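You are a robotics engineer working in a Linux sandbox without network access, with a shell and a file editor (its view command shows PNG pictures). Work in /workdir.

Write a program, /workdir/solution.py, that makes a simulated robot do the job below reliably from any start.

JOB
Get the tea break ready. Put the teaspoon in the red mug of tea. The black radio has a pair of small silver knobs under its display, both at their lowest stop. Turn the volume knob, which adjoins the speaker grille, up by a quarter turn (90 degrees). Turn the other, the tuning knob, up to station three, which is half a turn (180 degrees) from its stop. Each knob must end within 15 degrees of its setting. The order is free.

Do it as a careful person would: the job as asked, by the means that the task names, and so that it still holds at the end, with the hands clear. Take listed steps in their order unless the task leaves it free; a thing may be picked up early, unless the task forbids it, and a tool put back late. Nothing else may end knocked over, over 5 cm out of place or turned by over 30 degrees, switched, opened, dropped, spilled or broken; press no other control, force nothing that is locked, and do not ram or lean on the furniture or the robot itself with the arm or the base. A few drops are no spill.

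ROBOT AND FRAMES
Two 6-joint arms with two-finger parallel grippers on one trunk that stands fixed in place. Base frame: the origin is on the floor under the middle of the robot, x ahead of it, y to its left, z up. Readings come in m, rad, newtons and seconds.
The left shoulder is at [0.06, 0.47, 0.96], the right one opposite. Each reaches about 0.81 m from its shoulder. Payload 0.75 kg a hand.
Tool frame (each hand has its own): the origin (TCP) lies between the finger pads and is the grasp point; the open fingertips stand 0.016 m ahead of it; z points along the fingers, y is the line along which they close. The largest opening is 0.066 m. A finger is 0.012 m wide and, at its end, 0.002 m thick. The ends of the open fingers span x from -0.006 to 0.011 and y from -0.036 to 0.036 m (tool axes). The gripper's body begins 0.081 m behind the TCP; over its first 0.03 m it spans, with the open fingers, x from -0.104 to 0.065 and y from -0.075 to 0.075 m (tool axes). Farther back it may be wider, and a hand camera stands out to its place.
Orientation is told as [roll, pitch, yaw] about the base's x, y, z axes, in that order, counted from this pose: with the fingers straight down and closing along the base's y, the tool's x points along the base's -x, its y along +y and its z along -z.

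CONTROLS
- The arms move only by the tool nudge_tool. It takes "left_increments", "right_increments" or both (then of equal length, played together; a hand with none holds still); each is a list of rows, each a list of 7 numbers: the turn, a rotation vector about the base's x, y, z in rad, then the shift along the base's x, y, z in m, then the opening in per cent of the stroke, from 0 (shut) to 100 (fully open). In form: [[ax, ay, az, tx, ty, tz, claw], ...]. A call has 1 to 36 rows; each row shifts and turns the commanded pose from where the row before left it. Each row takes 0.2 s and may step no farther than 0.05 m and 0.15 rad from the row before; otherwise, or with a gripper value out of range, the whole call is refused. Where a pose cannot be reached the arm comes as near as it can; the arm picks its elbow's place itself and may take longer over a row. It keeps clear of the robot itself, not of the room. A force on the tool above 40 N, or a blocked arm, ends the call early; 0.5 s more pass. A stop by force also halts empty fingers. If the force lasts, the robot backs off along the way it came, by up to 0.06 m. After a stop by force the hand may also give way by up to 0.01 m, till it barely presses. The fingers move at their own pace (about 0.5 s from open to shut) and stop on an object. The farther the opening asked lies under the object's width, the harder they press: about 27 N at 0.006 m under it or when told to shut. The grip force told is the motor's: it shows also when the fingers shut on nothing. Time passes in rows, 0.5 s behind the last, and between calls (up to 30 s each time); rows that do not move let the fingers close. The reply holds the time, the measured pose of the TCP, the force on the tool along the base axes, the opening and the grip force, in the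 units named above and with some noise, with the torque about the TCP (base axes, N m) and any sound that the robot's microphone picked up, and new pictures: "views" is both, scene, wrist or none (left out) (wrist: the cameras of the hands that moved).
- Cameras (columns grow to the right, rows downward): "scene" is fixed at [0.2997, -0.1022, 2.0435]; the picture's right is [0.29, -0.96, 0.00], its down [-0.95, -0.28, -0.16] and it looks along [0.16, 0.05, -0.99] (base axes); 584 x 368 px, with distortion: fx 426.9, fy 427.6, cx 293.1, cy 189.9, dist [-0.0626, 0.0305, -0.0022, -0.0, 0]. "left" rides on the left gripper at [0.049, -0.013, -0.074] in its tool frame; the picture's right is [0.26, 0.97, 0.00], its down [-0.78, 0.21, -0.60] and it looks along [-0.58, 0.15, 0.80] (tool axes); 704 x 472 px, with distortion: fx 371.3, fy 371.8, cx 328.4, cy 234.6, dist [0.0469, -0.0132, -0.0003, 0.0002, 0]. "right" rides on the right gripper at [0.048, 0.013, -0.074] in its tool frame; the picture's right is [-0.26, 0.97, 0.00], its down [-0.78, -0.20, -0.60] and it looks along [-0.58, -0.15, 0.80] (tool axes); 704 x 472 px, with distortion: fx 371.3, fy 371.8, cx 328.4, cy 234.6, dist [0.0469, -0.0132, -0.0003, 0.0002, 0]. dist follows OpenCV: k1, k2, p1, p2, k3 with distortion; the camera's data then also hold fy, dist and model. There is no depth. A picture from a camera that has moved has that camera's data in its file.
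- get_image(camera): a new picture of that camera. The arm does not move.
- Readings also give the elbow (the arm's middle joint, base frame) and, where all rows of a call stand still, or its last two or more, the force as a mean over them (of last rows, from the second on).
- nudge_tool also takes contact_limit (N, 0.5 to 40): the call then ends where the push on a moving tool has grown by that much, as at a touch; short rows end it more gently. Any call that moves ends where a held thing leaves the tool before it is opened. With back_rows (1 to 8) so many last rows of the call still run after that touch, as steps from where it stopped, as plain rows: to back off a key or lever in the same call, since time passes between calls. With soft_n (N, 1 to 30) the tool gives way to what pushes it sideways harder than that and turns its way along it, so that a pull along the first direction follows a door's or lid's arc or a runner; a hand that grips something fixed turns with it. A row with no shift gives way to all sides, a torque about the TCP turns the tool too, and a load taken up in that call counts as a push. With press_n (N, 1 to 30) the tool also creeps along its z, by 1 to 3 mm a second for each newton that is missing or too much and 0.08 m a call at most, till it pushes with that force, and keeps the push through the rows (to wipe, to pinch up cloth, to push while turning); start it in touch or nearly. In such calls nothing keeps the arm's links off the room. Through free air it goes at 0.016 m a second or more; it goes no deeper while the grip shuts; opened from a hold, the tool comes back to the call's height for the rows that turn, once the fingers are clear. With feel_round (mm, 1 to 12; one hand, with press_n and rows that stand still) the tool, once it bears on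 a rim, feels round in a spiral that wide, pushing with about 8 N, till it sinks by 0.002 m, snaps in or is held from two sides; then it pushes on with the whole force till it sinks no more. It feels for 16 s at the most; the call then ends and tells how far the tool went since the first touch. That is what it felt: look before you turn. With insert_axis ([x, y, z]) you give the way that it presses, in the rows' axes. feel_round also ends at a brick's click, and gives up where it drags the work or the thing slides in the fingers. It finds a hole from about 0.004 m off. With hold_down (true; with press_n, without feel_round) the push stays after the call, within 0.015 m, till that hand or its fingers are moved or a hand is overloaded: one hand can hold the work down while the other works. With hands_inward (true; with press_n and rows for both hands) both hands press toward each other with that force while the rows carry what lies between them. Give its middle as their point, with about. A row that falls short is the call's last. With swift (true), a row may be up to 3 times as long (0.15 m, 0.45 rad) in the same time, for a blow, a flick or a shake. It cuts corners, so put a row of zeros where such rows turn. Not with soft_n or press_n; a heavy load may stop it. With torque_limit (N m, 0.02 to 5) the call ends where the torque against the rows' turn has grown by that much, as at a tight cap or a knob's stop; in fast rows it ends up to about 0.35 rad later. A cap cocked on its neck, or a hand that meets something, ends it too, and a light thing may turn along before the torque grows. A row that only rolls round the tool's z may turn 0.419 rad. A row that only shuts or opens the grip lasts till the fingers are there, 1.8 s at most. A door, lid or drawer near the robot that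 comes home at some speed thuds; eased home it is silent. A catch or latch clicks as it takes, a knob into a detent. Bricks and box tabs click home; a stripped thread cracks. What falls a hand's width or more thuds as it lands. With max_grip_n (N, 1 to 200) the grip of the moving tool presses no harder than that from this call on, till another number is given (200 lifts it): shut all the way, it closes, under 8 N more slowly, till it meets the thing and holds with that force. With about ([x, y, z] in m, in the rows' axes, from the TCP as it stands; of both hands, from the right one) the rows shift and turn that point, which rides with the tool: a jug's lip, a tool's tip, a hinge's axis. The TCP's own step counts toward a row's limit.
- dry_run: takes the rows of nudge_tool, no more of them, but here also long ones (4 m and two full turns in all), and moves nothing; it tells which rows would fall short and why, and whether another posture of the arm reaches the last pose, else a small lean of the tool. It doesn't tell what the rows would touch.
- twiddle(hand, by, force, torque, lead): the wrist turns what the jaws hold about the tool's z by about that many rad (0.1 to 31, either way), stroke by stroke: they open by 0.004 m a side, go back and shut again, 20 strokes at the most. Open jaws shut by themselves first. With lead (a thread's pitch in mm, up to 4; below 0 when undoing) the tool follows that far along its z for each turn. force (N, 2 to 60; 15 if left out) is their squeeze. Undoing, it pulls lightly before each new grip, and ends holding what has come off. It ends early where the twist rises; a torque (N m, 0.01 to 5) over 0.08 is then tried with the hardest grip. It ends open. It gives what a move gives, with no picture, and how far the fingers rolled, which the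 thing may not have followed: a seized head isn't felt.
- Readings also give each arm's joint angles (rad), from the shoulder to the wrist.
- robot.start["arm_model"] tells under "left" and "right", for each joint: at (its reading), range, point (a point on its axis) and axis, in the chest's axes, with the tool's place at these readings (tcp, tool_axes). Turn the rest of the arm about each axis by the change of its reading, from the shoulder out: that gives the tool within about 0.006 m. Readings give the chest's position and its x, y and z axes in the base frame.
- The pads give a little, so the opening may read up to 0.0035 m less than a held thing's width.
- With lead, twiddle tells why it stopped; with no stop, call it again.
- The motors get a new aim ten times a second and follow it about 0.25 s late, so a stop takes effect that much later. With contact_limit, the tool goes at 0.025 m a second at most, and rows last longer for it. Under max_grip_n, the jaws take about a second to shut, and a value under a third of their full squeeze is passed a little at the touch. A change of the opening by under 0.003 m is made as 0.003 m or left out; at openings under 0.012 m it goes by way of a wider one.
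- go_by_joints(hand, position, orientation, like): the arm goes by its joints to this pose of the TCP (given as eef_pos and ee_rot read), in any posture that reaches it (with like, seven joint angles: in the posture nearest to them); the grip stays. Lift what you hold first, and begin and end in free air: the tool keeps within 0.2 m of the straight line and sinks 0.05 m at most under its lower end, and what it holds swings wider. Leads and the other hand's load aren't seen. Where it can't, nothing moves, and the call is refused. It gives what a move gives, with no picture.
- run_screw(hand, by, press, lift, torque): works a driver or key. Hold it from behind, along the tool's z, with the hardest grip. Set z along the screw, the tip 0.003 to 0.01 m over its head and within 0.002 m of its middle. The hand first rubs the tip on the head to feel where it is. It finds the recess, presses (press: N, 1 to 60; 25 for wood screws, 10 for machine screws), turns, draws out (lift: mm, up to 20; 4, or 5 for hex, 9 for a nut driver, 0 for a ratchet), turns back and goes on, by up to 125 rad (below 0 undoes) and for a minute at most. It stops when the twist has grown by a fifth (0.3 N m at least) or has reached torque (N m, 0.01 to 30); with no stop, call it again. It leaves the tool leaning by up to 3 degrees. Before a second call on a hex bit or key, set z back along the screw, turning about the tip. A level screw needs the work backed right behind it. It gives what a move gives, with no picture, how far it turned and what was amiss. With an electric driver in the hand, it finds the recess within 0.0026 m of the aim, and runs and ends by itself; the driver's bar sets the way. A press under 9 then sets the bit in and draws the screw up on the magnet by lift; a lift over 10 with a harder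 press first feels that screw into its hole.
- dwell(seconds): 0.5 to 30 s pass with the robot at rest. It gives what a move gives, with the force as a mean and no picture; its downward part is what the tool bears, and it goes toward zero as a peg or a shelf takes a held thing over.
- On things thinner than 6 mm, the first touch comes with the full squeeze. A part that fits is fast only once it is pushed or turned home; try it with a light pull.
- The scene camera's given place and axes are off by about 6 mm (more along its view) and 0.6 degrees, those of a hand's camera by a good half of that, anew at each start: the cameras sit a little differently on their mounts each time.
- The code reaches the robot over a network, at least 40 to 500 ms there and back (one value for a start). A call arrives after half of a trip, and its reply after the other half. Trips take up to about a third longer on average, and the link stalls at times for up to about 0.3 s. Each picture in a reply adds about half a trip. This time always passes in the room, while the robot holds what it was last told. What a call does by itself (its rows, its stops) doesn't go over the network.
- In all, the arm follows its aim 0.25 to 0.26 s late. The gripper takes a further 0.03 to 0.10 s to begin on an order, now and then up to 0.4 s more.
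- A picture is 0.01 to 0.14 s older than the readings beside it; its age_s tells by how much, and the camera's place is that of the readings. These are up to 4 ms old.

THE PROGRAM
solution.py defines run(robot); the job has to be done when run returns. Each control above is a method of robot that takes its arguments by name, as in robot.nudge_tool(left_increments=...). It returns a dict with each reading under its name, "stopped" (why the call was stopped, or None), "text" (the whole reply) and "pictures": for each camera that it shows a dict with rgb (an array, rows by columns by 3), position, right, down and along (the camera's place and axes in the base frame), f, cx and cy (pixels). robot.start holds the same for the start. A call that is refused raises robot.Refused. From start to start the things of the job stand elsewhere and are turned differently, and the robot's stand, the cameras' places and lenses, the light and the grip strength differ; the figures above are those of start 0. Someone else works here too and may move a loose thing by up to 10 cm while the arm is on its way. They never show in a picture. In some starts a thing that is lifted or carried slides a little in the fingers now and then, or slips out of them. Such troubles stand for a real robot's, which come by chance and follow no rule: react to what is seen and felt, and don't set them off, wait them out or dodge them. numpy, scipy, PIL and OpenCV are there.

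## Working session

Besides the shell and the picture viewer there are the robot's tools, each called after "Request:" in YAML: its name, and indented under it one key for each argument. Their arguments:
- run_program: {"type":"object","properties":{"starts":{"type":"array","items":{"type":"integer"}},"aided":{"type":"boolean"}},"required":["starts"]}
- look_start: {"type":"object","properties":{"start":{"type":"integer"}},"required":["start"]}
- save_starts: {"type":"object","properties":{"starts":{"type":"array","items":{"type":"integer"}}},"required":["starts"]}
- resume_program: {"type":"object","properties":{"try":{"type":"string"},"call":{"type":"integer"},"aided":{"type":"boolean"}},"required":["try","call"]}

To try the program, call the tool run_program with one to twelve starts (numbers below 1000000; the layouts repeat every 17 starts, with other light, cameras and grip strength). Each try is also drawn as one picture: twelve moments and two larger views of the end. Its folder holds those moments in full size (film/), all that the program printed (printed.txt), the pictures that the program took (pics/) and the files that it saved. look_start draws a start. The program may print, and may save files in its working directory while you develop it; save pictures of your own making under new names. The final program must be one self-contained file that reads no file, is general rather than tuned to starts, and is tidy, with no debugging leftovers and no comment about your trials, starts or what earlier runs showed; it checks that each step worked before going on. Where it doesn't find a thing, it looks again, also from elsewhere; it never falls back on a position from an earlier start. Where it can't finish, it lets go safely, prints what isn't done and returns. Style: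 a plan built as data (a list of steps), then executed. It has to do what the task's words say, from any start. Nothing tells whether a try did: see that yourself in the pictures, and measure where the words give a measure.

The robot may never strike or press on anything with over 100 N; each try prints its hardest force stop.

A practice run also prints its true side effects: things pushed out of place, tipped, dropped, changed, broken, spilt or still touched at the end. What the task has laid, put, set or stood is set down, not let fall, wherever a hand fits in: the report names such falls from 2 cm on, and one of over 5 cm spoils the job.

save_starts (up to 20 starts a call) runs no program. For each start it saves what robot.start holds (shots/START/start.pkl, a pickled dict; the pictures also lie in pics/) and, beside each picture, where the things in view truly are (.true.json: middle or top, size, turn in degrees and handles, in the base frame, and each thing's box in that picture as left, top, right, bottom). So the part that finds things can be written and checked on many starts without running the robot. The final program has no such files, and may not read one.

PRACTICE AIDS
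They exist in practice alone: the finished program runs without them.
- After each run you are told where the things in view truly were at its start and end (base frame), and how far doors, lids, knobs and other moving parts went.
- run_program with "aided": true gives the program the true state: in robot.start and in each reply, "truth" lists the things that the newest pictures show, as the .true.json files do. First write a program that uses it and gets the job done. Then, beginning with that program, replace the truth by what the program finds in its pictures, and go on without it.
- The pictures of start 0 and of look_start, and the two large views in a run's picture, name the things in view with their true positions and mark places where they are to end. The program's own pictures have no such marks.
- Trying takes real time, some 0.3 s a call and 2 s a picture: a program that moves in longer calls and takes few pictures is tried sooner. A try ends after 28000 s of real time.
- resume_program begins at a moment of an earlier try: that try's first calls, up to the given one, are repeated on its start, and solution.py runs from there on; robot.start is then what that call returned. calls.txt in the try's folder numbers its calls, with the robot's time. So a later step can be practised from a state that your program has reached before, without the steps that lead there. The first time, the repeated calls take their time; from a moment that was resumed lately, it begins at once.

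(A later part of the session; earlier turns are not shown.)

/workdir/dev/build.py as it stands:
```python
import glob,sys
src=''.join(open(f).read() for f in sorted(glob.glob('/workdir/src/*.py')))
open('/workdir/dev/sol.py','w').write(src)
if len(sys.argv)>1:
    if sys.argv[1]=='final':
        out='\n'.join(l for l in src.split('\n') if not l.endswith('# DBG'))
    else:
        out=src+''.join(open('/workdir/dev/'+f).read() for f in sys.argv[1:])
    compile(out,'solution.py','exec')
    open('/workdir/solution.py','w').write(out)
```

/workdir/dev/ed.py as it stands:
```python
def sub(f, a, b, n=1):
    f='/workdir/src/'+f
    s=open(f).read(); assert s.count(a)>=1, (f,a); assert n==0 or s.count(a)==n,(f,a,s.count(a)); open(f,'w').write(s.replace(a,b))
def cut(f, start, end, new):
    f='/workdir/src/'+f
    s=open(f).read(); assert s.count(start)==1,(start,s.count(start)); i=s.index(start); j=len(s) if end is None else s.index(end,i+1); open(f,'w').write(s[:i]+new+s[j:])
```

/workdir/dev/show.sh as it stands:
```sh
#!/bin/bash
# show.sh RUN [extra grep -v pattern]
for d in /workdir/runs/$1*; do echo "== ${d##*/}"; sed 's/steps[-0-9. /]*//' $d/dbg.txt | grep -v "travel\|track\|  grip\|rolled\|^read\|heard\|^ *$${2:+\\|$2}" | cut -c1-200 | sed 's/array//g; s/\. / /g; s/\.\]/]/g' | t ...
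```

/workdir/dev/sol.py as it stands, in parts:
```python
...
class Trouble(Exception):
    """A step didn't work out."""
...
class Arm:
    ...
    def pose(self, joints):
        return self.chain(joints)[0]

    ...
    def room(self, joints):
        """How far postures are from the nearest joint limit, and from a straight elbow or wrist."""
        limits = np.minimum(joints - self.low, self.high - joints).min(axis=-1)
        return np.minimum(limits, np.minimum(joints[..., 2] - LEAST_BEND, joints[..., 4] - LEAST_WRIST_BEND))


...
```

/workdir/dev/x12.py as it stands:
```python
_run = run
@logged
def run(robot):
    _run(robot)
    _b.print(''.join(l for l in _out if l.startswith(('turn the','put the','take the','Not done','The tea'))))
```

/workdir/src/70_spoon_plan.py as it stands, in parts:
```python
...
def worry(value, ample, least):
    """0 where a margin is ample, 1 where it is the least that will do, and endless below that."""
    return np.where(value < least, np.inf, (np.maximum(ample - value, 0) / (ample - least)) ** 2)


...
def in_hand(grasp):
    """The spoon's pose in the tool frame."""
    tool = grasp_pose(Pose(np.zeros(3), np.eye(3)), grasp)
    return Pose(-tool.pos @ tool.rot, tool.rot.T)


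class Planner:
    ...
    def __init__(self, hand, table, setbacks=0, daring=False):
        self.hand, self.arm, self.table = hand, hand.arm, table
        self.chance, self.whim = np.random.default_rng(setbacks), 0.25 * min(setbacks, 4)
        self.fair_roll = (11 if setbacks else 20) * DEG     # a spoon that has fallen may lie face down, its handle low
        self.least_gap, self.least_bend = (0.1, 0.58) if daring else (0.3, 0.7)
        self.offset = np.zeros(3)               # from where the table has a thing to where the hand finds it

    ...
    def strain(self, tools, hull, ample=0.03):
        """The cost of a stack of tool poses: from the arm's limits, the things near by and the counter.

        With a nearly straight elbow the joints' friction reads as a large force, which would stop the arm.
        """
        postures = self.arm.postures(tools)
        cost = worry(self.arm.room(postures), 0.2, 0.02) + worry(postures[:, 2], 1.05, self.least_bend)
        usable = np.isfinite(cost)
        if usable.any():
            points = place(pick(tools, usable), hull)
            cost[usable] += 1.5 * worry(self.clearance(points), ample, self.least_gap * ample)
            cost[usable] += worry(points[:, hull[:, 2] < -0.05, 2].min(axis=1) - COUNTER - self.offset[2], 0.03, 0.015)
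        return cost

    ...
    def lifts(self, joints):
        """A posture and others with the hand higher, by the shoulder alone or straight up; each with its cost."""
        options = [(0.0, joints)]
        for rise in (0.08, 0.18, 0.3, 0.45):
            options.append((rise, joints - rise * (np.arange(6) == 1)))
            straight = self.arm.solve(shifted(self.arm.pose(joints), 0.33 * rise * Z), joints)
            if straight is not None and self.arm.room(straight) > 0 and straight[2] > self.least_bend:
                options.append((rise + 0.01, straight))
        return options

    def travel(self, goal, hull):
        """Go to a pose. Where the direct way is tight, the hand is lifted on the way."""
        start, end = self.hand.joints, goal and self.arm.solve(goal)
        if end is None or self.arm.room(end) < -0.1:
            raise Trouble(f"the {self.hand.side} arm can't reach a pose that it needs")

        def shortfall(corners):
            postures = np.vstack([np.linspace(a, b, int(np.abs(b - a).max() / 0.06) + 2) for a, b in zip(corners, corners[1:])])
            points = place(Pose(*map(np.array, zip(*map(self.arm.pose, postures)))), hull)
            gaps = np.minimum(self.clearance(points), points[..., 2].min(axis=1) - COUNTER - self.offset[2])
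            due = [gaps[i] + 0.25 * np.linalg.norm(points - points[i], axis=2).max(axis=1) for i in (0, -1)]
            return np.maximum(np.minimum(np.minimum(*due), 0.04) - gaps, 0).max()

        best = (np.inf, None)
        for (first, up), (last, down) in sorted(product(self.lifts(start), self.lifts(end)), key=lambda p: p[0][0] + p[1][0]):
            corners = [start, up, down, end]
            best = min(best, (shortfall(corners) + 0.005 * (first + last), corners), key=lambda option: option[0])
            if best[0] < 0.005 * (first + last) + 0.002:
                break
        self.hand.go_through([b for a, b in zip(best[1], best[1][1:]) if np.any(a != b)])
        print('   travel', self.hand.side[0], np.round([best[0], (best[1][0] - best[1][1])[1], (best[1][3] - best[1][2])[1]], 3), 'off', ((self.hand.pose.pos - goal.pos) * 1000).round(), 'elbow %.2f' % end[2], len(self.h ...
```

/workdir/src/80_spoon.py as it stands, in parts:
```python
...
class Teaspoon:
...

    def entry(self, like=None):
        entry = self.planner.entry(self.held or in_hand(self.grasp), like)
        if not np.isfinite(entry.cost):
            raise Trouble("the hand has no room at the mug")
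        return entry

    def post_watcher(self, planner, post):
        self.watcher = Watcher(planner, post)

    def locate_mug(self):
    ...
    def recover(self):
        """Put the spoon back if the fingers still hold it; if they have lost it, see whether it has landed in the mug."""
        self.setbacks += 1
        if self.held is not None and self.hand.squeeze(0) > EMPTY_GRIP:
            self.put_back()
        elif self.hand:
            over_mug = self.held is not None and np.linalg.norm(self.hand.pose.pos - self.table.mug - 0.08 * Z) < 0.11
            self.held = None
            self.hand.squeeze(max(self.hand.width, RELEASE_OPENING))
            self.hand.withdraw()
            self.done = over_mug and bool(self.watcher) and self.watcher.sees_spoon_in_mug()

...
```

Request:
run_program:
  starts: [1,2,3,4,5,6]
  aided: true

```text
start 1: the program ran to its end; ended at 76 s after 49 calls; force stops 0; side effects: none; picture: runs/027_start1/film.png
truly, at the start (base frame, m): teaspoon middle [0.478, 0.215, 0.917], turned 164.0 degrees; red mug middle [0.465, 0.101, 0.958], turned -153.0 degrees; site radio volume knob middle [0.721, -0.152, 0.966], turned to 0.0 degrees (shut 0.0, open 270.0); site radio tuning knob middle [0.721, -0.199, 0.966], turned to 0.0 degrees (shut 0.0, open 270.0); yellow mug middle [0.406, 0.353, 0.958], turned -70.0 degrees; bread slice middle [0.36, -0.34, 0.917]; blue mug middle [0.388, 0.636, 0.958], turned -130.0 degrees; toaster browning dial middle [0.532, -0.48, 0.948], turned to 100.0 degrees (shut 0.0, open 250.0); toaster cancel button middle [0.535, -0.42, 0.948], slid to -0.0 (shut 0.0, open 0.002); milk mug middle [0.54, 0.631, 0.965], turned -90.0 degrees; toaster lever middle [0.641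, -0.45, 1.036], slid to -0.0 (shut 0.0, open 0.076); kettle switch middle [0.583, 0.563, 0.948], turned to 0.0 degrees (shut 0.0, open 14.0); blue dish cloth middle [0.56, 0.32, 0.913], its own corners [[0.5, 0.381, 0.911], [0.499, 0.376, 0.913], [0.502, 0.376, 0.914], [0.506, 0.38, 0.916]], 26% lying open; toaster middle [0.672, -0.45, 1.005], turned -90.0 degrees; kettle lid middle [0.681, 0.615, 1.125], turned to -0.0 degrees (shut 0.0, open 82.0); kettle middle [0.68, 0.587, 1.024], turned -90.0 degrees
truly, at the end (base frame, m): teaspoon middle [0.5, 0.119, 0.977], turned 153.0 degrees; red mug middle [0.465, 0.101, 0.958], turned -153.0 degrees; site radio volume knob middle [0.721, -0.152, 0.966], turned to 0.0 degrees (shut 0.0, open 270.0); site radio tuning knob middle [0.721, -0.199, 0.966], turned to 0.0 degrees (shut 0.0, open 270.0); blue mug middle [0.388, 0.636, 0.958], turned -130.0 degrees; yellow mug middle [0.406, 0.353, 0.958], turned -70.0 degrees; bread slice middle [0.36, -0.34, 0.917]; toaster browning dial middle [0.532, -0.48, 0.948], turned to 100.0 degrees (shut 0.0, open 250.0); toaster cancel button middle [0.535, -0.42, 0.948], slid to -0.0 (shut 0.0, open 0.002); milk mug middle [0.54, 0.631, 0.965], turned -90.0 degrees; kettle switch middle [0.583, 0.563, 0.948], turned to 0.0 degrees (shut 0.0, open 14.0); microwave door middle [0.258, -0.884, 0.992], turned to 0.0 degrees (shut 0.0, open 100.0); toaster lever middle [0.641, -0.45, 1.036], slid to -0.0 (shut 0.0, open 0.076); kettle lid middle [0.681, 0.615, 1.125], turned to -0.0 degrees (shut 0.0, open 82.0)
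truly, parts that move: site radio volume knob turns from 0 (shut) to 270 (open) degrees: 0 at the start, 0 to 0 on the way, 0 at the end; site radio tuning knob turns from 0 (shut) to 270 (open) degrees: 0 at the start, 0 to 0 on the way, 0 at the end; toaster browning dial turns from 0 (shut) to 250 (open) degrees: 100 at the start, 100 to 100 on the way, 100 at the end; toaster cancel button slides from 0 (shut) to 2 (open) mm: -0 at the start, -0 to -0 on the way, -0 at the end; toaster lever slides from 0 (shut) to 76 (open) mm: -0 at the start, -0 to -0 on the way, -0 at the end; kettle switch turns from 0 (shut) to 14 (open) degrees: 0 at the start, 0 to 0 on the way, 0 at the end; kettle lid turns from 0 (shut) to 82 (open) degrees: -0 at the start, -0 to -0 on the way, -0 at the end; microwave door turns from 0 (shut) to 100 (open) degrees: 0 at the start, 0 to 0 on the way, 0 at the end
ok True 1
calls 50

start 2: the program ran to its end; ended at 384 s after 213 calls; force stops 0; side effects: none; picture: runs/027_start2/film.png
truly, at the start (base frame, m): teaspoon middle [0.542, 0.12, 0.917], turned 38.0 degrees; red mug middle [0.376, 0.07, 0.958], turned -35.0 degrees; site radio volume knob middle [0.771, -0.202, 0.966], turned to 0.0 degrees (shut 0.0, open 270.0); site radio tuning knob middle [0.771, -0.249, 0.966], turned to 0.0 degrees (shut 0.0, open 270.0); lid middle [0.51, -0.15, 0.998], turned -90.0 degrees; blue mug middle [0.438, 0.586, 0.958], turned -130.0 degrees; yellow mug middle [0.456, 0.302, 0.958], turned -70.0 degrees; biscuit tin middle [0.51, -0.15, 0.952], turned -90.0 degrees; bread slice middle [0.41, -0.39, 0.917]; milk mug middle [0.59, 0.581, 0.965], turned -90.0 degrees; kettle switch middle [0.634, 0.512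, 0.948], turned to 0.0 degrees (shut 0.0, open 14.0)
truly, at the end (base frame, m): teaspoon middle [0.372, 0.074, 0.976], turned 154.0 degrees; red mug middle [0.376, 0.07, 0.958], turned -35.0 degrees; site radio volume knob middle [0.771, -0.202, 0.966], turned to 0.0 degrees (shut 0.0, open 270.0); site radio tuning knob middle [0.771, -0.249, 0.966], turned to 0.0 degrees (shut 0.0, open 270.0); blue mug middle [0.438, 0.586, 0.958], turned -130.0 degrees; bread slice middle [0.41, -0.39, 0.917]; yellow mug middle [0.456, 0.302, 0.958], turned -70.0 degrees; toaster browning dial middle [0.581, -0.53, 0.948], turned to 100.0 degrees (shut 0.0, open 250.0); milk mug middle [0.59, 0.581, 0.965], turned -90.0 degrees; toaster cancel button middle [0.585, -0.47, 0.948], slid to -0.0 (shut 0.0, open 0.002); microwave door middle [0.308, -0.934, 0.992], turned to 0.0 degrees (shut 0.0, open 100.0); kettle switch middle [0.634, 0.512, 0.948], turned to 0.0 degrees (shut 0.0, open 14.0)
truly, parts that move: site radio volume knob turns from 0 (shut) to 270 (open) degrees: 0 at the start, 0 to 0 on the way, 0 at the end; site radio tuning knob turns from 0 (shut) to 270 (open) degrees: 0 at the start, 0 to 0 on the way, 0 at the end; kettle switch turns from 0 (shut) to 14 (open) degrees: 0 at the start, 0 to 0 on the way, 0 at the end; toaster browning dial turns from 0 (shut) to 250 (open) degrees: 100 at the start, 100 to 100 on the way, 100 at the end; toaster lever slides from 0 (shut) to 76 (open) mm: -0 at the start, -0 to -0 on the way, -0 at the end; fan heater heat dial turns from 0 (shut) to 120 (open) degrees: 0 at the start, 0 to 0 on the way, 0 at the end; toaster cancel button slides from 0 (shut) to 2 (open) mm: -0 at the start, -0 to -0 on the way, -0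 at the end; microwave door turns from 0 (shut) to 100 (open) degrees: 0 at the start, 0 to 0 on the way, 0 at the end
ok True 5
calls 214

start 3: the program ran to its end; ended at 233 s after 122 calls; force stops 0; side effects: none; picture: runs/027_start3/film.png
truly, at the start (base frame, m): teaspoon middle [0.392, 0.224, 0.917], turned 0.0 degrees; red mug middle [0.403, 0.119, 0.958], turned -38.0 degrees; site radio volume knob middle [0.721, -0.152, 0.966], turned to 0.0 degrees (shut 0.0, open 270.0); site radio tuning knob middle [0.721, -0.199, 0.966], turned to 0.0 degrees (shut 0.0, open 270.0); lid middle [0.46, -0.1, 0.998], turned -90.0 degrees; yellow mug middle [0.406, 0.352, 0.958], turned -70.0 degrees; blue mug middle [0.388, 0.636, 0.958], turned -130.0 degrees; biscuit tin middle [0.46, -0.1, 0.952], turned -90.0 degrees; bread slice middle [0.36, -0.34, 0.917]; milk mug middle [0.54, 0.631, 0.965], turned -90.0 degrees; kettle switch middle [0.584, 0.562, 0.948], turned to 0.0 degrees (shut 0.0, open 14.0); blue dish cloth middle [0.56, 0.32, 0.913], its own corners [[0.5, 0.381, 0.911], [0.499, 0.376, 0.913], [0.502, 0.375, 0.914], [0.506, 0.38, 0.916]], 26% lying open; kettle middle [0.68, 0.586, 1.024], turned -90.0 degrees
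truly, at the end (base frame, m): teaspoon middle [0.409, 0.117, 0.982], turned 138.0 degrees; red mug middle [0.403, 0.119, 0.958], turned -38.0 degrees; site radio volume knob middle [0.721, -0.152, 0.966], turned to 0.0 degrees (shut 0.0, open 270.0); site radio tuning knob middle [0.721, -0.199, 0.966], turned to 0.0 degrees (shut 0.0, open 270.0); yellow mug middle [0.406, 0.352, 0.958], turned -70.0 degrees; bread slice middle [0.36, -0.34, 0.917]; toaster browning dial middle [0.531, -0.48, 0.948], turned to 100.0 degrees (shut 0.0, open 250.0); toaster cancel button middle [0.535, -0.42, 0.948], slid to -0.0 (shut 0.0, open 0.002); microwave door middle [0.258, -0.884, 0.992], turned to 0.0 degrees (shut 0.0, open 100.0); toaster lever middle [0.641, -0.45, 1.036], slid to -0.0 (shut 0.0, open 0.076)
truly, parts that move: site radio volume knob turns from 0 (shut) to 270 (open) degrees: 0 at the start, 0 to 0 on the way, 0 at the end; site radio tuning knob turns from 0 (shut) to 270 (open) degrees: 0 at the start, 0 to 0 on the way, 0 at the end; kettle switch turns from 0 (shut) to 14 (open) degrees: 0 at the start, 0 to 0 on the way, 0 at the end; toaster browning dial turns from 0 (shut) to 250 (open) degrees: 100 at the start, 100 to 100 on the way, 100 at the end; microwave door turns from 0 (shut) to 100 (open) degrees: 0 at the start, 0 to 0 on the way, 0 at the end; toaster lever slides from 0 (shut) to 76 (open) mm: -0 at the start, -0 to -0 on the way, -0 at the end; fan heater heat dial turns from 0 (shut) to 120 (open) degrees: 0 at the start, 0 to 0 on the way, 0 at the end; kettle lid turns from 0 (shut) to 82 (open) degrees: -0 at the start, -0 to -0 on the way, -0 at the end
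ok True 2
calls 123

start 4: the program ran to its end; ended at 279 s after 145 calls; force stops 0; side effects: none; picture: runs/027_start4/film.png
truly, at the start (base frame, m): teaspoon middle [0.441, 0.108, 0.917], turned 173.0 degrees; red mug middle [0.516, -0.004, 0.958], turned 131.0 degrees; site radio volume knob middle [0.771, -0.252, 0.966], turned to 0.0 degrees (shut 0.0, open 270.0); site radio tuning knob middle [0.771, -0.299, 0.966], turned to 0.0 degrees (shut 0.0, open 270.0); blue mug middle [0.438, 0.536, 0.958], turned -130.0 degrees; lid middle [0.51, -0.2, 0.998], turned -90.0 degrees; biscuit tin middle [0.51, -0.2, 0.952], turned -90.0 degrees; yellow mug middle [0.456, 0.252, 0.958], turned -70.0 degrees; milk mug middle [0.59, 0.531, 0.965], turned -90.0 degrees; bread slice middle [0.41, -0.44, 0.917]; kettle switch middle [0.634, 0.462, 0.948], turned to 0.0 degrees (shut 0.0, open 14.0); kettle lid middle [0.731, 0.514, 1.125], turned to -0.0 degrees (shut 0.0, open 82.0)
truly, at the end (base frame, m): teaspoon middle [0.543, -0.041, 0.983], turned 124.0 degrees; red mug middle [0.516, -0.004, 0.958], turned 131.0 degrees; site radio volume knob middle [0.771, -0.252, 0.966], turned to 0.0 degrees (shut 0.0, open 270.0); site radio tuning knob middle [0.771, -0.299, 0.966], turned to 0.0 degrees (shut 0.0, open 270.0); blue mug middle [0.438, 0.536, 0.958], turned -130.0 degrees; bread slice middle [0.41, -0.44, 0.917]; toaster browning dial middle [0.581, -0.58, 0.948], turned to 100.0 degrees (shut 0.0, open 250.0); toaster cancel button middle [0.585, -0.52, 0.948], slid to -0.0 (shut 0.0, open 0.002); milk mug middle [0.59, 0.531, 0.965], turned -90.0 degrees; yellow mug middle [0.456, 0.252, 0.958], turned -70.0 degrees
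truly, parts that move: site radio volume knob turns from 0 (shut) to 270 (open) degrees: 0 at the start, 0 to 0 on the way, 0 at the end; site radio tuning knob turns from 0 (shut) to 270 (open) degrees: 0 at the start, 0 to 0 on the way, 0 at the end; kettle switch turns from 0 (shut) to 14 (open) degrees: 0 at the start, 0 to 0 on the way, 0 at the end; kettle lid turns from 0 (shut) to 82 (open) degrees: -0 at the start, -0 to -0 on the way, -0 at the end; toaster browning dial turns from 0 (shut) to 250 (open) degrees: 100 at the start, 100 to 100 on the way, 100 at the end; fan heater heat dial turns from 0 (shut) to 120 (open) degrees: 0 at the start, 0 to 0 on the way, 0 at the end; toaster lever slides from 0 (shut) to 76 (open) mm: -0 at the start, -0 to -0 on the way, -0 at the end; toaster cancel button slides from 0 (shut) to 2 (open) mm: -0 at the start, -0 to -0 on the way, -0 at the end
ok True 2
calls 146

start 5: the program ran to its end; ended at 731 s after 318 calls; force stops 0; side effects: teaspoon was dropped, not set down; picture: runs/027_start5/film.png
truly, at the start (base frame, m): teaspoon middle [0.336, 0.096, 0.917], turned 143.0 degrees; red mug middle [0.52, 0.107, 0.958], turned 32.0 degrees; site radio volume knob middle [0.721, -0.152, 0.966], turned to 0.0 degrees (shut 0.0, open 270.0); site radio tuning knob middle [0.721, -0.199, 0.966], turned to 0.0 degrees (shut 0.0, open 270.0); lid middle [0.46, -0.1, 0.998], turned -90.0 degrees; biscuit tin middle [0.46, -0.1, 0.952], turned -90.0 degrees; yellow mug middle [0.406, 0.353, 0.958], turned -70.0 degrees; bread slice middle [0.36, -0.34, 0.917]; blue dish cloth middle [0.56, 0.32, 0.913], its own corners [[0.5, 0.381, 0.911], [0.499, 0.376, 0.913], [0.502, 0.376,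 0.914], [0.506, 0.38, 0.916]], 26% lying open
truly, at the end (base frame, m): teaspoon middle [0.523, 0.104, 0.978], turned 160.0 degrees; red mug middle [0.52, 0.107, 0.958], turned 32.0 degrees; site radio volume knob middle [0.721, -0.152, 0.966], turned to 0.0 degrees (shut 0.0, open 270.0); site radio tuning knob middle [0.721, -0.199, 0.966], turned to 0.0 degrees (shut 0.0, open 270.0); blue mug middle [0.388, 0.636, 0.958], turned -130.0 degrees; yellow mug middle [0.406, 0.353, 0.958], turned -70.0 degrees; bread slice middle [0.36, -0.34, 0.917]; toaster browning dial middle [0.532, -0.48, 0.948], turned to 100.0 degrees (shut 0.0, open 250.0); milk mug middle [0.54, 0.631, 0.965], turned -90.0 degrees; toaster cancel button middle [0.535, -0.42, 0.948], slid to -0.0 (shut 0.0, open 0.002); kettle switch middle [0.583, 0.563, 0.948], turned to 0.0 degrees (shut 0.0, open 14.0); microwave door middle [0.258, -0.884, 0.992], turned to 0.0 degrees (shut 0.0, open 100.0); toaster lever middle [0.641, -0.45, 1.036], slid to -0.0 (shut 0.0, open 0.076); blue dish cloth middle [0.56, 0.32, 0.913], its own corners [[0.5, 0.381, 0.911], [0.499, 0.376, 0.913], [0.502, 0.376, 0.914], [0.506, 0.38, 0.916]], 26% lying open
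truly, parts that move: site radio volume knob turns from 0 (shut) to 270 (open) degrees: 0 at the start, 0 to 0 on the way, 0 at the end; site radio tuning knob turns from 0 (shut) to 270 (open) degrees: 0 at the start, 0 to 0 on the way, 0 at the end; kettle switch turns from 0 (shut) to 14 (open) degrees: 0 at the start, 0 to 0 on the way, 0 at the end; toaster browning dial turns from 0 (shut) to 250 (open) degrees: 100 at the start, 100 to 100 on the way, 100 at the end; toaster cancel button slides from 0 (shut) to 2 (open) mm: -0 at the start, -0 to -0 on the way, -0 at the end; toaster lever slides from 0 (shut) to 76 (open) mm: -0 at the start, -0 to -0 on the way, -0 at the end; kettle lid turns from 0 (shut) to 82 (open) degrees: -0 at the start, -0 to -0 on the way, -0 at the end; fan heater heat dial turns from 0 (shut) to 120 (open) degrees: 0 at the start, 0 to 0 on the way, 0 at the end
ok False 12
calls 319

start 6: the program ran to its end; ended at 688 s after 319 calls; force stops 0; side effects: none; picture: runs/027_start6/film.png
truly, at the start (base frame, m): teaspoon middle [0.417, 0.113, 0.917], turned -24.0 degrees; red mug middle [0.506, -0.028, 0.958], turned -13.0 degrees; site radio volume knob middle [0.721, -0.252, 0.966], turned to 0.0 degrees (shut 0.0, open 270.0); site radio tuning knob middle [0.721, -0.299, 0.966], turned to 0.0 degrees (shut 0.0, open 270.0); lid middle [0.46, -0.2, 0.998], turned -90.0 degrees; blue mug middle [0.388, 0.536, 0.958], turned -130.0 degrees; biscuit tin middle [0.46, -0.2, 0.952], turned -90.0 degrees; yellow mug middle [0.406, 0.252, 0.958], turned -70.0 degrees; milk mug middle [0.54, 0.531, 0.965], turned -90.0 degrees; bread slice middle [0.36, -0.44, 0.917]; kettle switch middle [0.584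, 0.462, 0.948], turned to 0.0 degrees (shut 0.0, open 14.0); kettle lid middle [0.681, 0.514, 1.125], turned to -0.0 degrees (shut 0.0, open 82.0); kettle middle [0.68, 0.486, 1.024], turned -90.0 degrees
truly, at the end (base frame, m): teaspoon middle [0.538, 0.004, 0.917], turned 148.0 degrees; red mug middle [0.506, -0.028, 0.958], turned -13.0 degrees; site radio volume knob middle [0.721, -0.252, 0.966], turned to 0.0 degrees (shut 0.0, open 270.0); site radio tuning knob middle [0.721, -0.299, 0.966], turned to 0.0 degrees (shut 0.0, open 270.0); blue mug middle [0.388, 0.536, 0.958], turned -130.0 degrees; bread slice middle [0.36, -0.44, 0.917]; milk mug middle [0.54, 0.531, 0.965], turned -90.0 degrees; toaster browning dial middle [0.531, -0.58, 0.948], turned to 100.0 degrees (shut 0.0, open 250.0); toaster cancel button middle [0.535, -0.52, 0.948], slid to -0.0 (shut 0.0, open 0.002); yellow mug middle [0.406, 0.252, 0.958], turned -70.0 degrees; kettle switch middle [0.584, 0.462, 0.948], turned to 0.0 degrees (shut 0.0, open 14.0); toaster lever middle [0.641, -0.55, 1.036], slid to -0.0 (shut 0.0, open 0.076); kettle lid middle [0.681, 0.514, 1.125], turned to -0.0 degrees (shut 0.0, open 82.0); lid middle [0.46, -0.2, 0.998], turned -90.0 degrees
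truly, parts that move: site radio volume knob turns from 0 (shut) to 270 (open) degrees: 0 at the start, 0 to 0 on the way, 0 at the end; site radio tuning knob turns from 0 (shut) to 270 (open) degrees: 0 at the start, 0 to 0 on the way, 0 at the end; kettle switch turns from 0 (shut) to 14 (open) degrees: 0 at the start, 0 to 0 on the way, 0 at the end; kettle lid turns from 0 (shut) to 82 (open) degrees: -0 at the start, -0 to -0 on the way, -0 at the end; toaster browning dial turns from 0 (shut) to 250 (open) degrees: 100 at the start, 100 to 100 on the way, 100 at the end; toaster lever slides from 0 (shut) to 76 (open) mm: -0 at the start, -0 to -0 on the way, -0 at the end; fan heater heat dial turns from 0 (shut) to 120 (open) degrees: 0 at the start, 0 to 0 on the way, 0 at the end; toaster cancel button slides from 0 (shut) to 2 (open) mm: -0 at the start, -0 to -0 on the way, -0 at the end
ok False 12
calls 320
```

```bash
cd /workdir; for s in 1 2 5 6; do dev/show.sh 027_start$s "watch\|  mug\|hold" | sed 's/ [0-9]* [0-9]* front [0-9.]*//' | cut -c1-420 | awk '!/^survey[^|]*$/ || n++<3' | head -16; done
```

```text
== 027_start1
survey 0.85 (([0.478, 0.22 , 0.91 ]), 162) [0.484 0.116 1.005]|plan left [1.86, 1.88, inf, inf] direct -0.028 [20 -5 180] | seen [-0 9 4] [0.74 1 ] 15| near [1 -7 3] [0.85 0.52] 17| near [1 -1 1] [0.77 0.5 ] 19| touch True [-0.2 -0.8 -2.9]| hold 0.0016 37| truth [0.481, 0.223, 0.954] 152.0 68 [0.932, 0.977]| truth [0.484, 0.126, 1.15] 151.0 91 [1.078, 1.221]| landed ([0.5, 0.119, 0.977], 153.0, 65)
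  ! test drop| in mug 0.90|
== 027_start2
survey 0.81 (([0.554, 0.134, 0.91 ]), 36) [0.368 0.098 1.005]|plan left [1.74, 2.31, inf, inf] direct -0.028 [-10 -10 -0] | seen [-16 2 -6] [0.94 1 ] 16| near None [0 0.88] 18
  ! the spoon doesn't show under the hand
survey 0.82 (([0.53 , 0.086, 0.91 ]), 30) [0.368 0.098 1.005]|plan left [inf, 4.44, inf, inf] relay 0.012 [-16 -8 0] | seen [-13 1 -6] [0.95 1 ] 28| near [-1 -4 3] [0.96 0.67] 30| near [-1 0 1] [0.99 0.69] 32| touch True [-0.8 -0.1 0.9]| hold 0.0046 49| truth [0.517, 0.076, 0.949] 32.0 15 [0.938, 0.96]| truth [0.523, 0.104, 0.974] 11.0 14 [0.961, 0.986]| landed ([0.52, 0.104, 0.917], 14.0, 0)
  ! test drop
survey 0.82 (([0.534, 0.12 , 0.91 ]), 12) [0.368 0.098 1.005]|plan left [3.24, 2.95, inf, inf] relay -0.008 [-8 -8 0] | seen [-15 -3 -5] [0.95 1 ] 65| near [-0 -4 2] [0.93 0.81] 67| near [-1 -0 1] [0.85 0.82] 69| touch True [-0.2 -1.1 1.6]| hold 0.0053 81| truth [0.519, 0.106, 0.942] 15.0 1 [0.934, 0.95]| truth [0.52, 0.105, 0.981] 15.0 4 [0.972, 0.991]| landed ([0.516, 0.112, 0.917], 17.0, 0)
  ! test drop
survey 0.84 (([0.528, 0.128, 0.91 ]), 18) [0.37 0.098 1.005]|plan left [3.79, 3.0, inf, inf] relay -0.008 [-8 -8 0] | seen [-15 -2 -4] [0.94 1 ] 97| near [1 -4 1] [0.88 0.82] 99| near [-0 -1 0] [0.9 0.82] 101| touch True [-0 -0.3 2.1]| hold 0.0053 113| truth [0.514, 0.115, 0.944] 18.0 1 [0.936, 0.953]| [call 114] stopped in row 4 (left hand): the held thing left the tool; the commanded pose is now the measured one []
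  ! the left arm was stopped on its way
survey 0.82 (([0.504, 0.138, 0.91 ]), 6) [0.37 0.098 1.005]|plan left [3.1, 3.72, inf, inf] direct -0.028 [-5 5 180] | seen [-9 -6 -2] [0.89 1 ] 133| near [-0 -3 -0] [0.97 0.52] 135| near [-1 -1 -1] [0.92 0.53] 137| touch True [-0.3 -0.4 2.4]| hold 0.0014 149| truth [0.493, 0.126, 0.95] 12.0 84 [0.931, 0.969]| hold 0.0014 152| truth [0.384, 0.064, 1.112] 177.0 99 [1.041, 1.182]| hanging 0.65 15 -12 9 tip [2 -2 34]
  ! the hand has no room at the mug| hold 0.0014 159| truth [0.474, 0.125, 0.946] -52.0 86 [0.929, 0.962]| 
survey 0.74 (([0.496, 0.144, 0.91 ]), -42) [0.368 0.098 1.005]|plan left [2.36, 3.3, inf, inf] direct -0.028 [-5 -5 -0] | seen [-7 -10 -5] [0.95 1 ] 185| near [3 -3 -0] [0.91 0.93] 187| near [0 -0 0] [0.88 0.95] 189| touch True [0.3 -0.3 4.7]| hold 0.0063 196| truth [0.482, 0.131, 0.944] -41.0 8 [0.935, 0.954]| hold 0.0063 199| truth [0.384, 0.067, 1.112] 158.0 75 [1.042, 1.183]| hanging 0.65 9 -9 0 tip [8 -5 31]| in
== 027_start5
survey 0.69 (([0.334, 0.088, 0.91 ]), 138) [0.502 0.088 1.005]|plan left [2.4, 1.15, inf, 4.3] relay -0.008 [-0 16 0] | seen [-8 4 1] [0.86 1 ] 9| near [3 1 -2] [0.87 0.87] 11| near [1 1 -0] [0.91 0.84] 13| touch True [-0.3 0 4.7]| hold 0.0053 20| truth [0.333, 0.096, 0.945] 142.0 4 [0.937, 0.954]| truth [0.337, 0.114, 0.999] -124.0 27 [0.964, 1.034]| landed ([0.344, 0.123, 0.917], -131.0, 5)
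  ! test drop
survey 0.77 (([0.342, 0.112, 0.91 ]), -132) [0.502 0.088 1.005]|plan left [0.61, inf, 4.8] direct -0.028 [5 -25 180] | seen [-8 3 -3] [0.92 1 ] 43| near [1 -3 -2] [0.87 0.57] 45| near [0 -1 0] [0.83 0.53] 47| touch True [-0.5 0.4 0.1]| hold 0.0066 56| truth [0.343, 0.124, 0.944] -132.0 2 [0.936, 0.952]| truth [0.497, 0.118, 1.213] -120.0 89 [1.142, 1.284]| landed ([0.523, 0.104, 0.978], 160.0, 71)
  ! test drop
survey 0.38 (([0.614, 0.312, 0.91 ]), 90) [0.502 0.088 1.005]
survey 0.39 (([0.572, 0.398, 0.91 ]), -174) [0.502 0.088 1.005]
survey 0.39 (([0.572, 0.398, 0.91 ]), -174) [0.502 0.088 1.005]
survey 0.39 (([0.572, 0.398, 0.91 ]), -174) [0.502 0.088 1.005]|plan left [inf, 1.67, inf, inf] relay -0.008 [-0 8 0] | seen None [0.37 1 ] 84| seen None [0.43 1 ] 87
  ! the spoon isn't where it seemed to be
survey 0.52 (([0.59, 0.14, 0.91]), -12) [0.502 0.088 1.005]|plan left [inf, 6.45, inf, inf] relay 0.012 [-24 -16 180] daring| seen None [0.13 0.88] 107| seen None [0 0.02] 110
  ! the spoon isn't where it seemed to be
survey 0.37 (([0.614, 0.31 , 0.91 ]), 90) [0.502 0.088 1.005]|plan left [5.36, 5.57, inf, inf] direct -0.028 [-20 -10 180] | seen None [0.45 1 ] 139| seen None [0.46 0.87] 142
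  ! the spoon isn't where it seemed to be
survey 0.47 (([0.272, -0.128, 0.91 ]), -96) [0.502 0.088 1.005]|plan left [2.09, 3.51, 3.97, 5.34] direct -0.028 [10 -30 180] | seen None [0.44 0.97] 172| seen [42 -6 2] [0.55 0.86] 175
  ! the spoon isn't where it seemed to be
== 027_start6
survey 0.82 (([0.428, 0.122, 0.91 ]), -24) [0.498 -0.016 1.005]|plan left [0.77, inf, inf] direct -0.028 [10 -30 180] | seen [-1 -8 0] [0.96 1 ] 15| near [0 -7 -3] [0.95 0.71] 17| near [1 -2 2] [0.93 0.58] 19| touch True [-0.3 -1.1 0.6]| hold 0.0065 32| truth [0.415, 0.112, 0.947] -24.0 7 [0.938, 0.957]| truth [0.467, 0.035, 1.08] 32.0 71 [1.017, 1.143]| landed ([0.538, 0.004, 0.917], 148.0, 5)
  ! test drop| in mug 0.19
survey 0.40 (([0.628, 0.234, 0.91 ]), 90) [0.498 -0.016 1.005]
survey 0.40 (([0.628, 0.234, 0.91 ]), 90) [0.498 -0.016 1.005]
survey 0.40 (([0.278, 0.34 , 0.91 ]), 90) [0.498 -0.016 1.005]
survey 0.40 (([0.278, 0.34 , 0.91 ]), 90) [0.498 -0.016 1.005]|plan left [2.8, 3.68, inf, inf] direct -0.028 [-5 -25 180] | seen [44 4 0] [0.64 0.8 ] 72
  ! the spoon isn't where it seemed to be
  ! no hand can get at the spoon
survey 0.39 (([0.646, 0.1 , 0.91 ]), -150) [0.498 -0.016 1.005]|plan left [inf, 8.37, inf, inf] relay 0.012 [32 24 180] | seen None [0 0.39] 108| seen None [0 0.82] 111
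  ! the spoon isn't where it seemed to be
survey 0.39 (([0.488, 0.036, 0.91 ]), -156) [0.498 -0.016 1.005]|plan left [inf, 5.95, inf, inf] relay -0.042 [24 0 0] | seen None [0.12 0.63] 133| seen None [0.13 0.93] 136
  ! the spoon isn't where it seemed to be
survey 0.39 (([0.628, 0.234, 0.91 ]), 90) [0.498 -0.016 1.005]|plan left [inf, 7.33, inf, inf] relay 0.012 [-24 0 180] | seen None [0.2 1 ] 158| seen None [0.3 0.96] 161
  ! the spoon isn't where it seemed to be
survey 0.33 (([0.638, 0.146, 0.91 ]), -120) [0.498 -0.016 1.005]|plan left [inf, 7.26, inf, inf] relay 0.012 [32 16 0] | seen None [0.28 0.82] 183| seen None [0.35 0.53] 186
```

```bash
cd /workdir/dev; python3 - <<'E'
from ed import *
sub('80_spoon.py','''            over_mug = self.held is not None and np.linalg.norm(self.hand.pose.pos - self.table.mug - 0.08 * Z) < 0.11
''','''            *beside, above = self.hand.pose.pos - self.table.mug
            over_mug = self.held is not None and above > 0 and np.hypot(*beside) < 0.15
''')
sub('70_spoon_plan.py','''shortfall(corners) + 0.005 * (first + last)''','''shortfall(corners) + 0.015 * (first + last)''')
sub('70_spoon_plan.py','''if best[0] < 0.005 * (first + last) + 0.002:''','''if best[0] < 0.015 * (first + last) + 0.002:''')
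sub('70_spoon_plan.py','''        self.least_gap, self.least_bend = (0.1, 0.58) if daring else (0.3, 0.7)
''','''        self.daring = daring
''')
sub('70_spoon_plan.py','''straight[2] > self.least_bend:''','''straight[2] > 0.7:''')
sub('70_spoon_plan.py','''        postures = self.arm.postures(tools)
        cost = worry(self.arm.room(postures), 0.2, 0.02) + worry(postures[:, 2], 1.05, self.least_bend)''','''        least_gap, least_bend = (0.1, 0.58) if self.daring else (0.3, 0.7)
        postures = self.arm.postures(tools)
        cost = worry(self.arm.room(postures), 0.2, 0.02) + worry(postures[:, 2], 1.05, least_bend)''')
sub('70_spoon_plan.py','self.least_gap * ample','least_gap * ample')
cut('80_spoon.py','''    def entry(self, like=None):''','''    def post_watcher''','''    def entry(self, like=None):
        """The way into the mug, with narrow margins if there is no other."""
        for self.planner.daring in (self.planner.daring, True):
            entry = self.planner.entry(self.held or in_hand(self.grasp), like)
            if np.isfinite(entry.cost):
                return entry
        raise Trouble("the hand has no room at the mug")

''')
sub('80_spoon.py','''        for self.planner.daring in (self.planner.daring, True):
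            entry = self.planner.entry(self.held or in_hand(self.grasp), like)
            if np.isfinite(entry.cost):
                return entry
''','''        for daring in (self.planner.daring, True):
            self.planner.daring = daring
            entry = self.planner.entry(self.held or in_hand(self.grasp), like)
            if np.isfinite(entry.cost):
                return entry
''')
E
python3 build.py; grep -h -B1 "hanging\|test drop" ../runs/02[3-7]*/dbg.txt | head -0; for f in ../runs/02[3-57]*/dbg.txt; do grep -A3 "touch" $f | grep travel | awk '{print $3,$4,$5}' | tr '\n' ' '; done
```

```text
[0. 0. 0.] [0.003 0.3 0. [0.002 0. 0.3 [0.003 0.45 0. [0.004 0.18 0.08 [0.003 0.08 0.08 [0.003 0.08 0.08 [0.001 0.08 0.08 [0.001 0.08 0.08 [0.015 0.18 0.3 [0.015 0.45 0. [0.002 0.08 0.08 [0.011 0.45 0.08 [0.003 0.08 0.08 [0.01 0.18 0.08] [0.006 0.3 0.18 [0.01 0.18 0.08] [0.001 0.08 0.08 [0.007 0.013 0.45 [0.001 0.18 0.08 [0.004 0.45 0. [0.001 0.08 0.18 [0.003 0. 0.18 [0.001 0.08 0.08 [0.002 0.18 0.3 [0.002 0.078 0.08 [0.001 0.18 0.08 [0.003 0.08 0.08 [0.003 0.08 0. [0. 0.08 0. [0.004 0. 0.18 [0.001 0.08 0.18 [ 0.003 0.08 [0.007 0.103 0.08 [0.002 0.18 0.3 [0.002 0. 0.45 [0.003 0.3 0. [0.005 0.048 0.08 [0.001 0.08 0.18 [0.001 0.08 0.18 [0.001 0.08 0.08 [0. 0. 0.] 
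```

```bash
cd /workdir/dev; python3 build.py dbg.py x12.py
```

```text
(no output)
```

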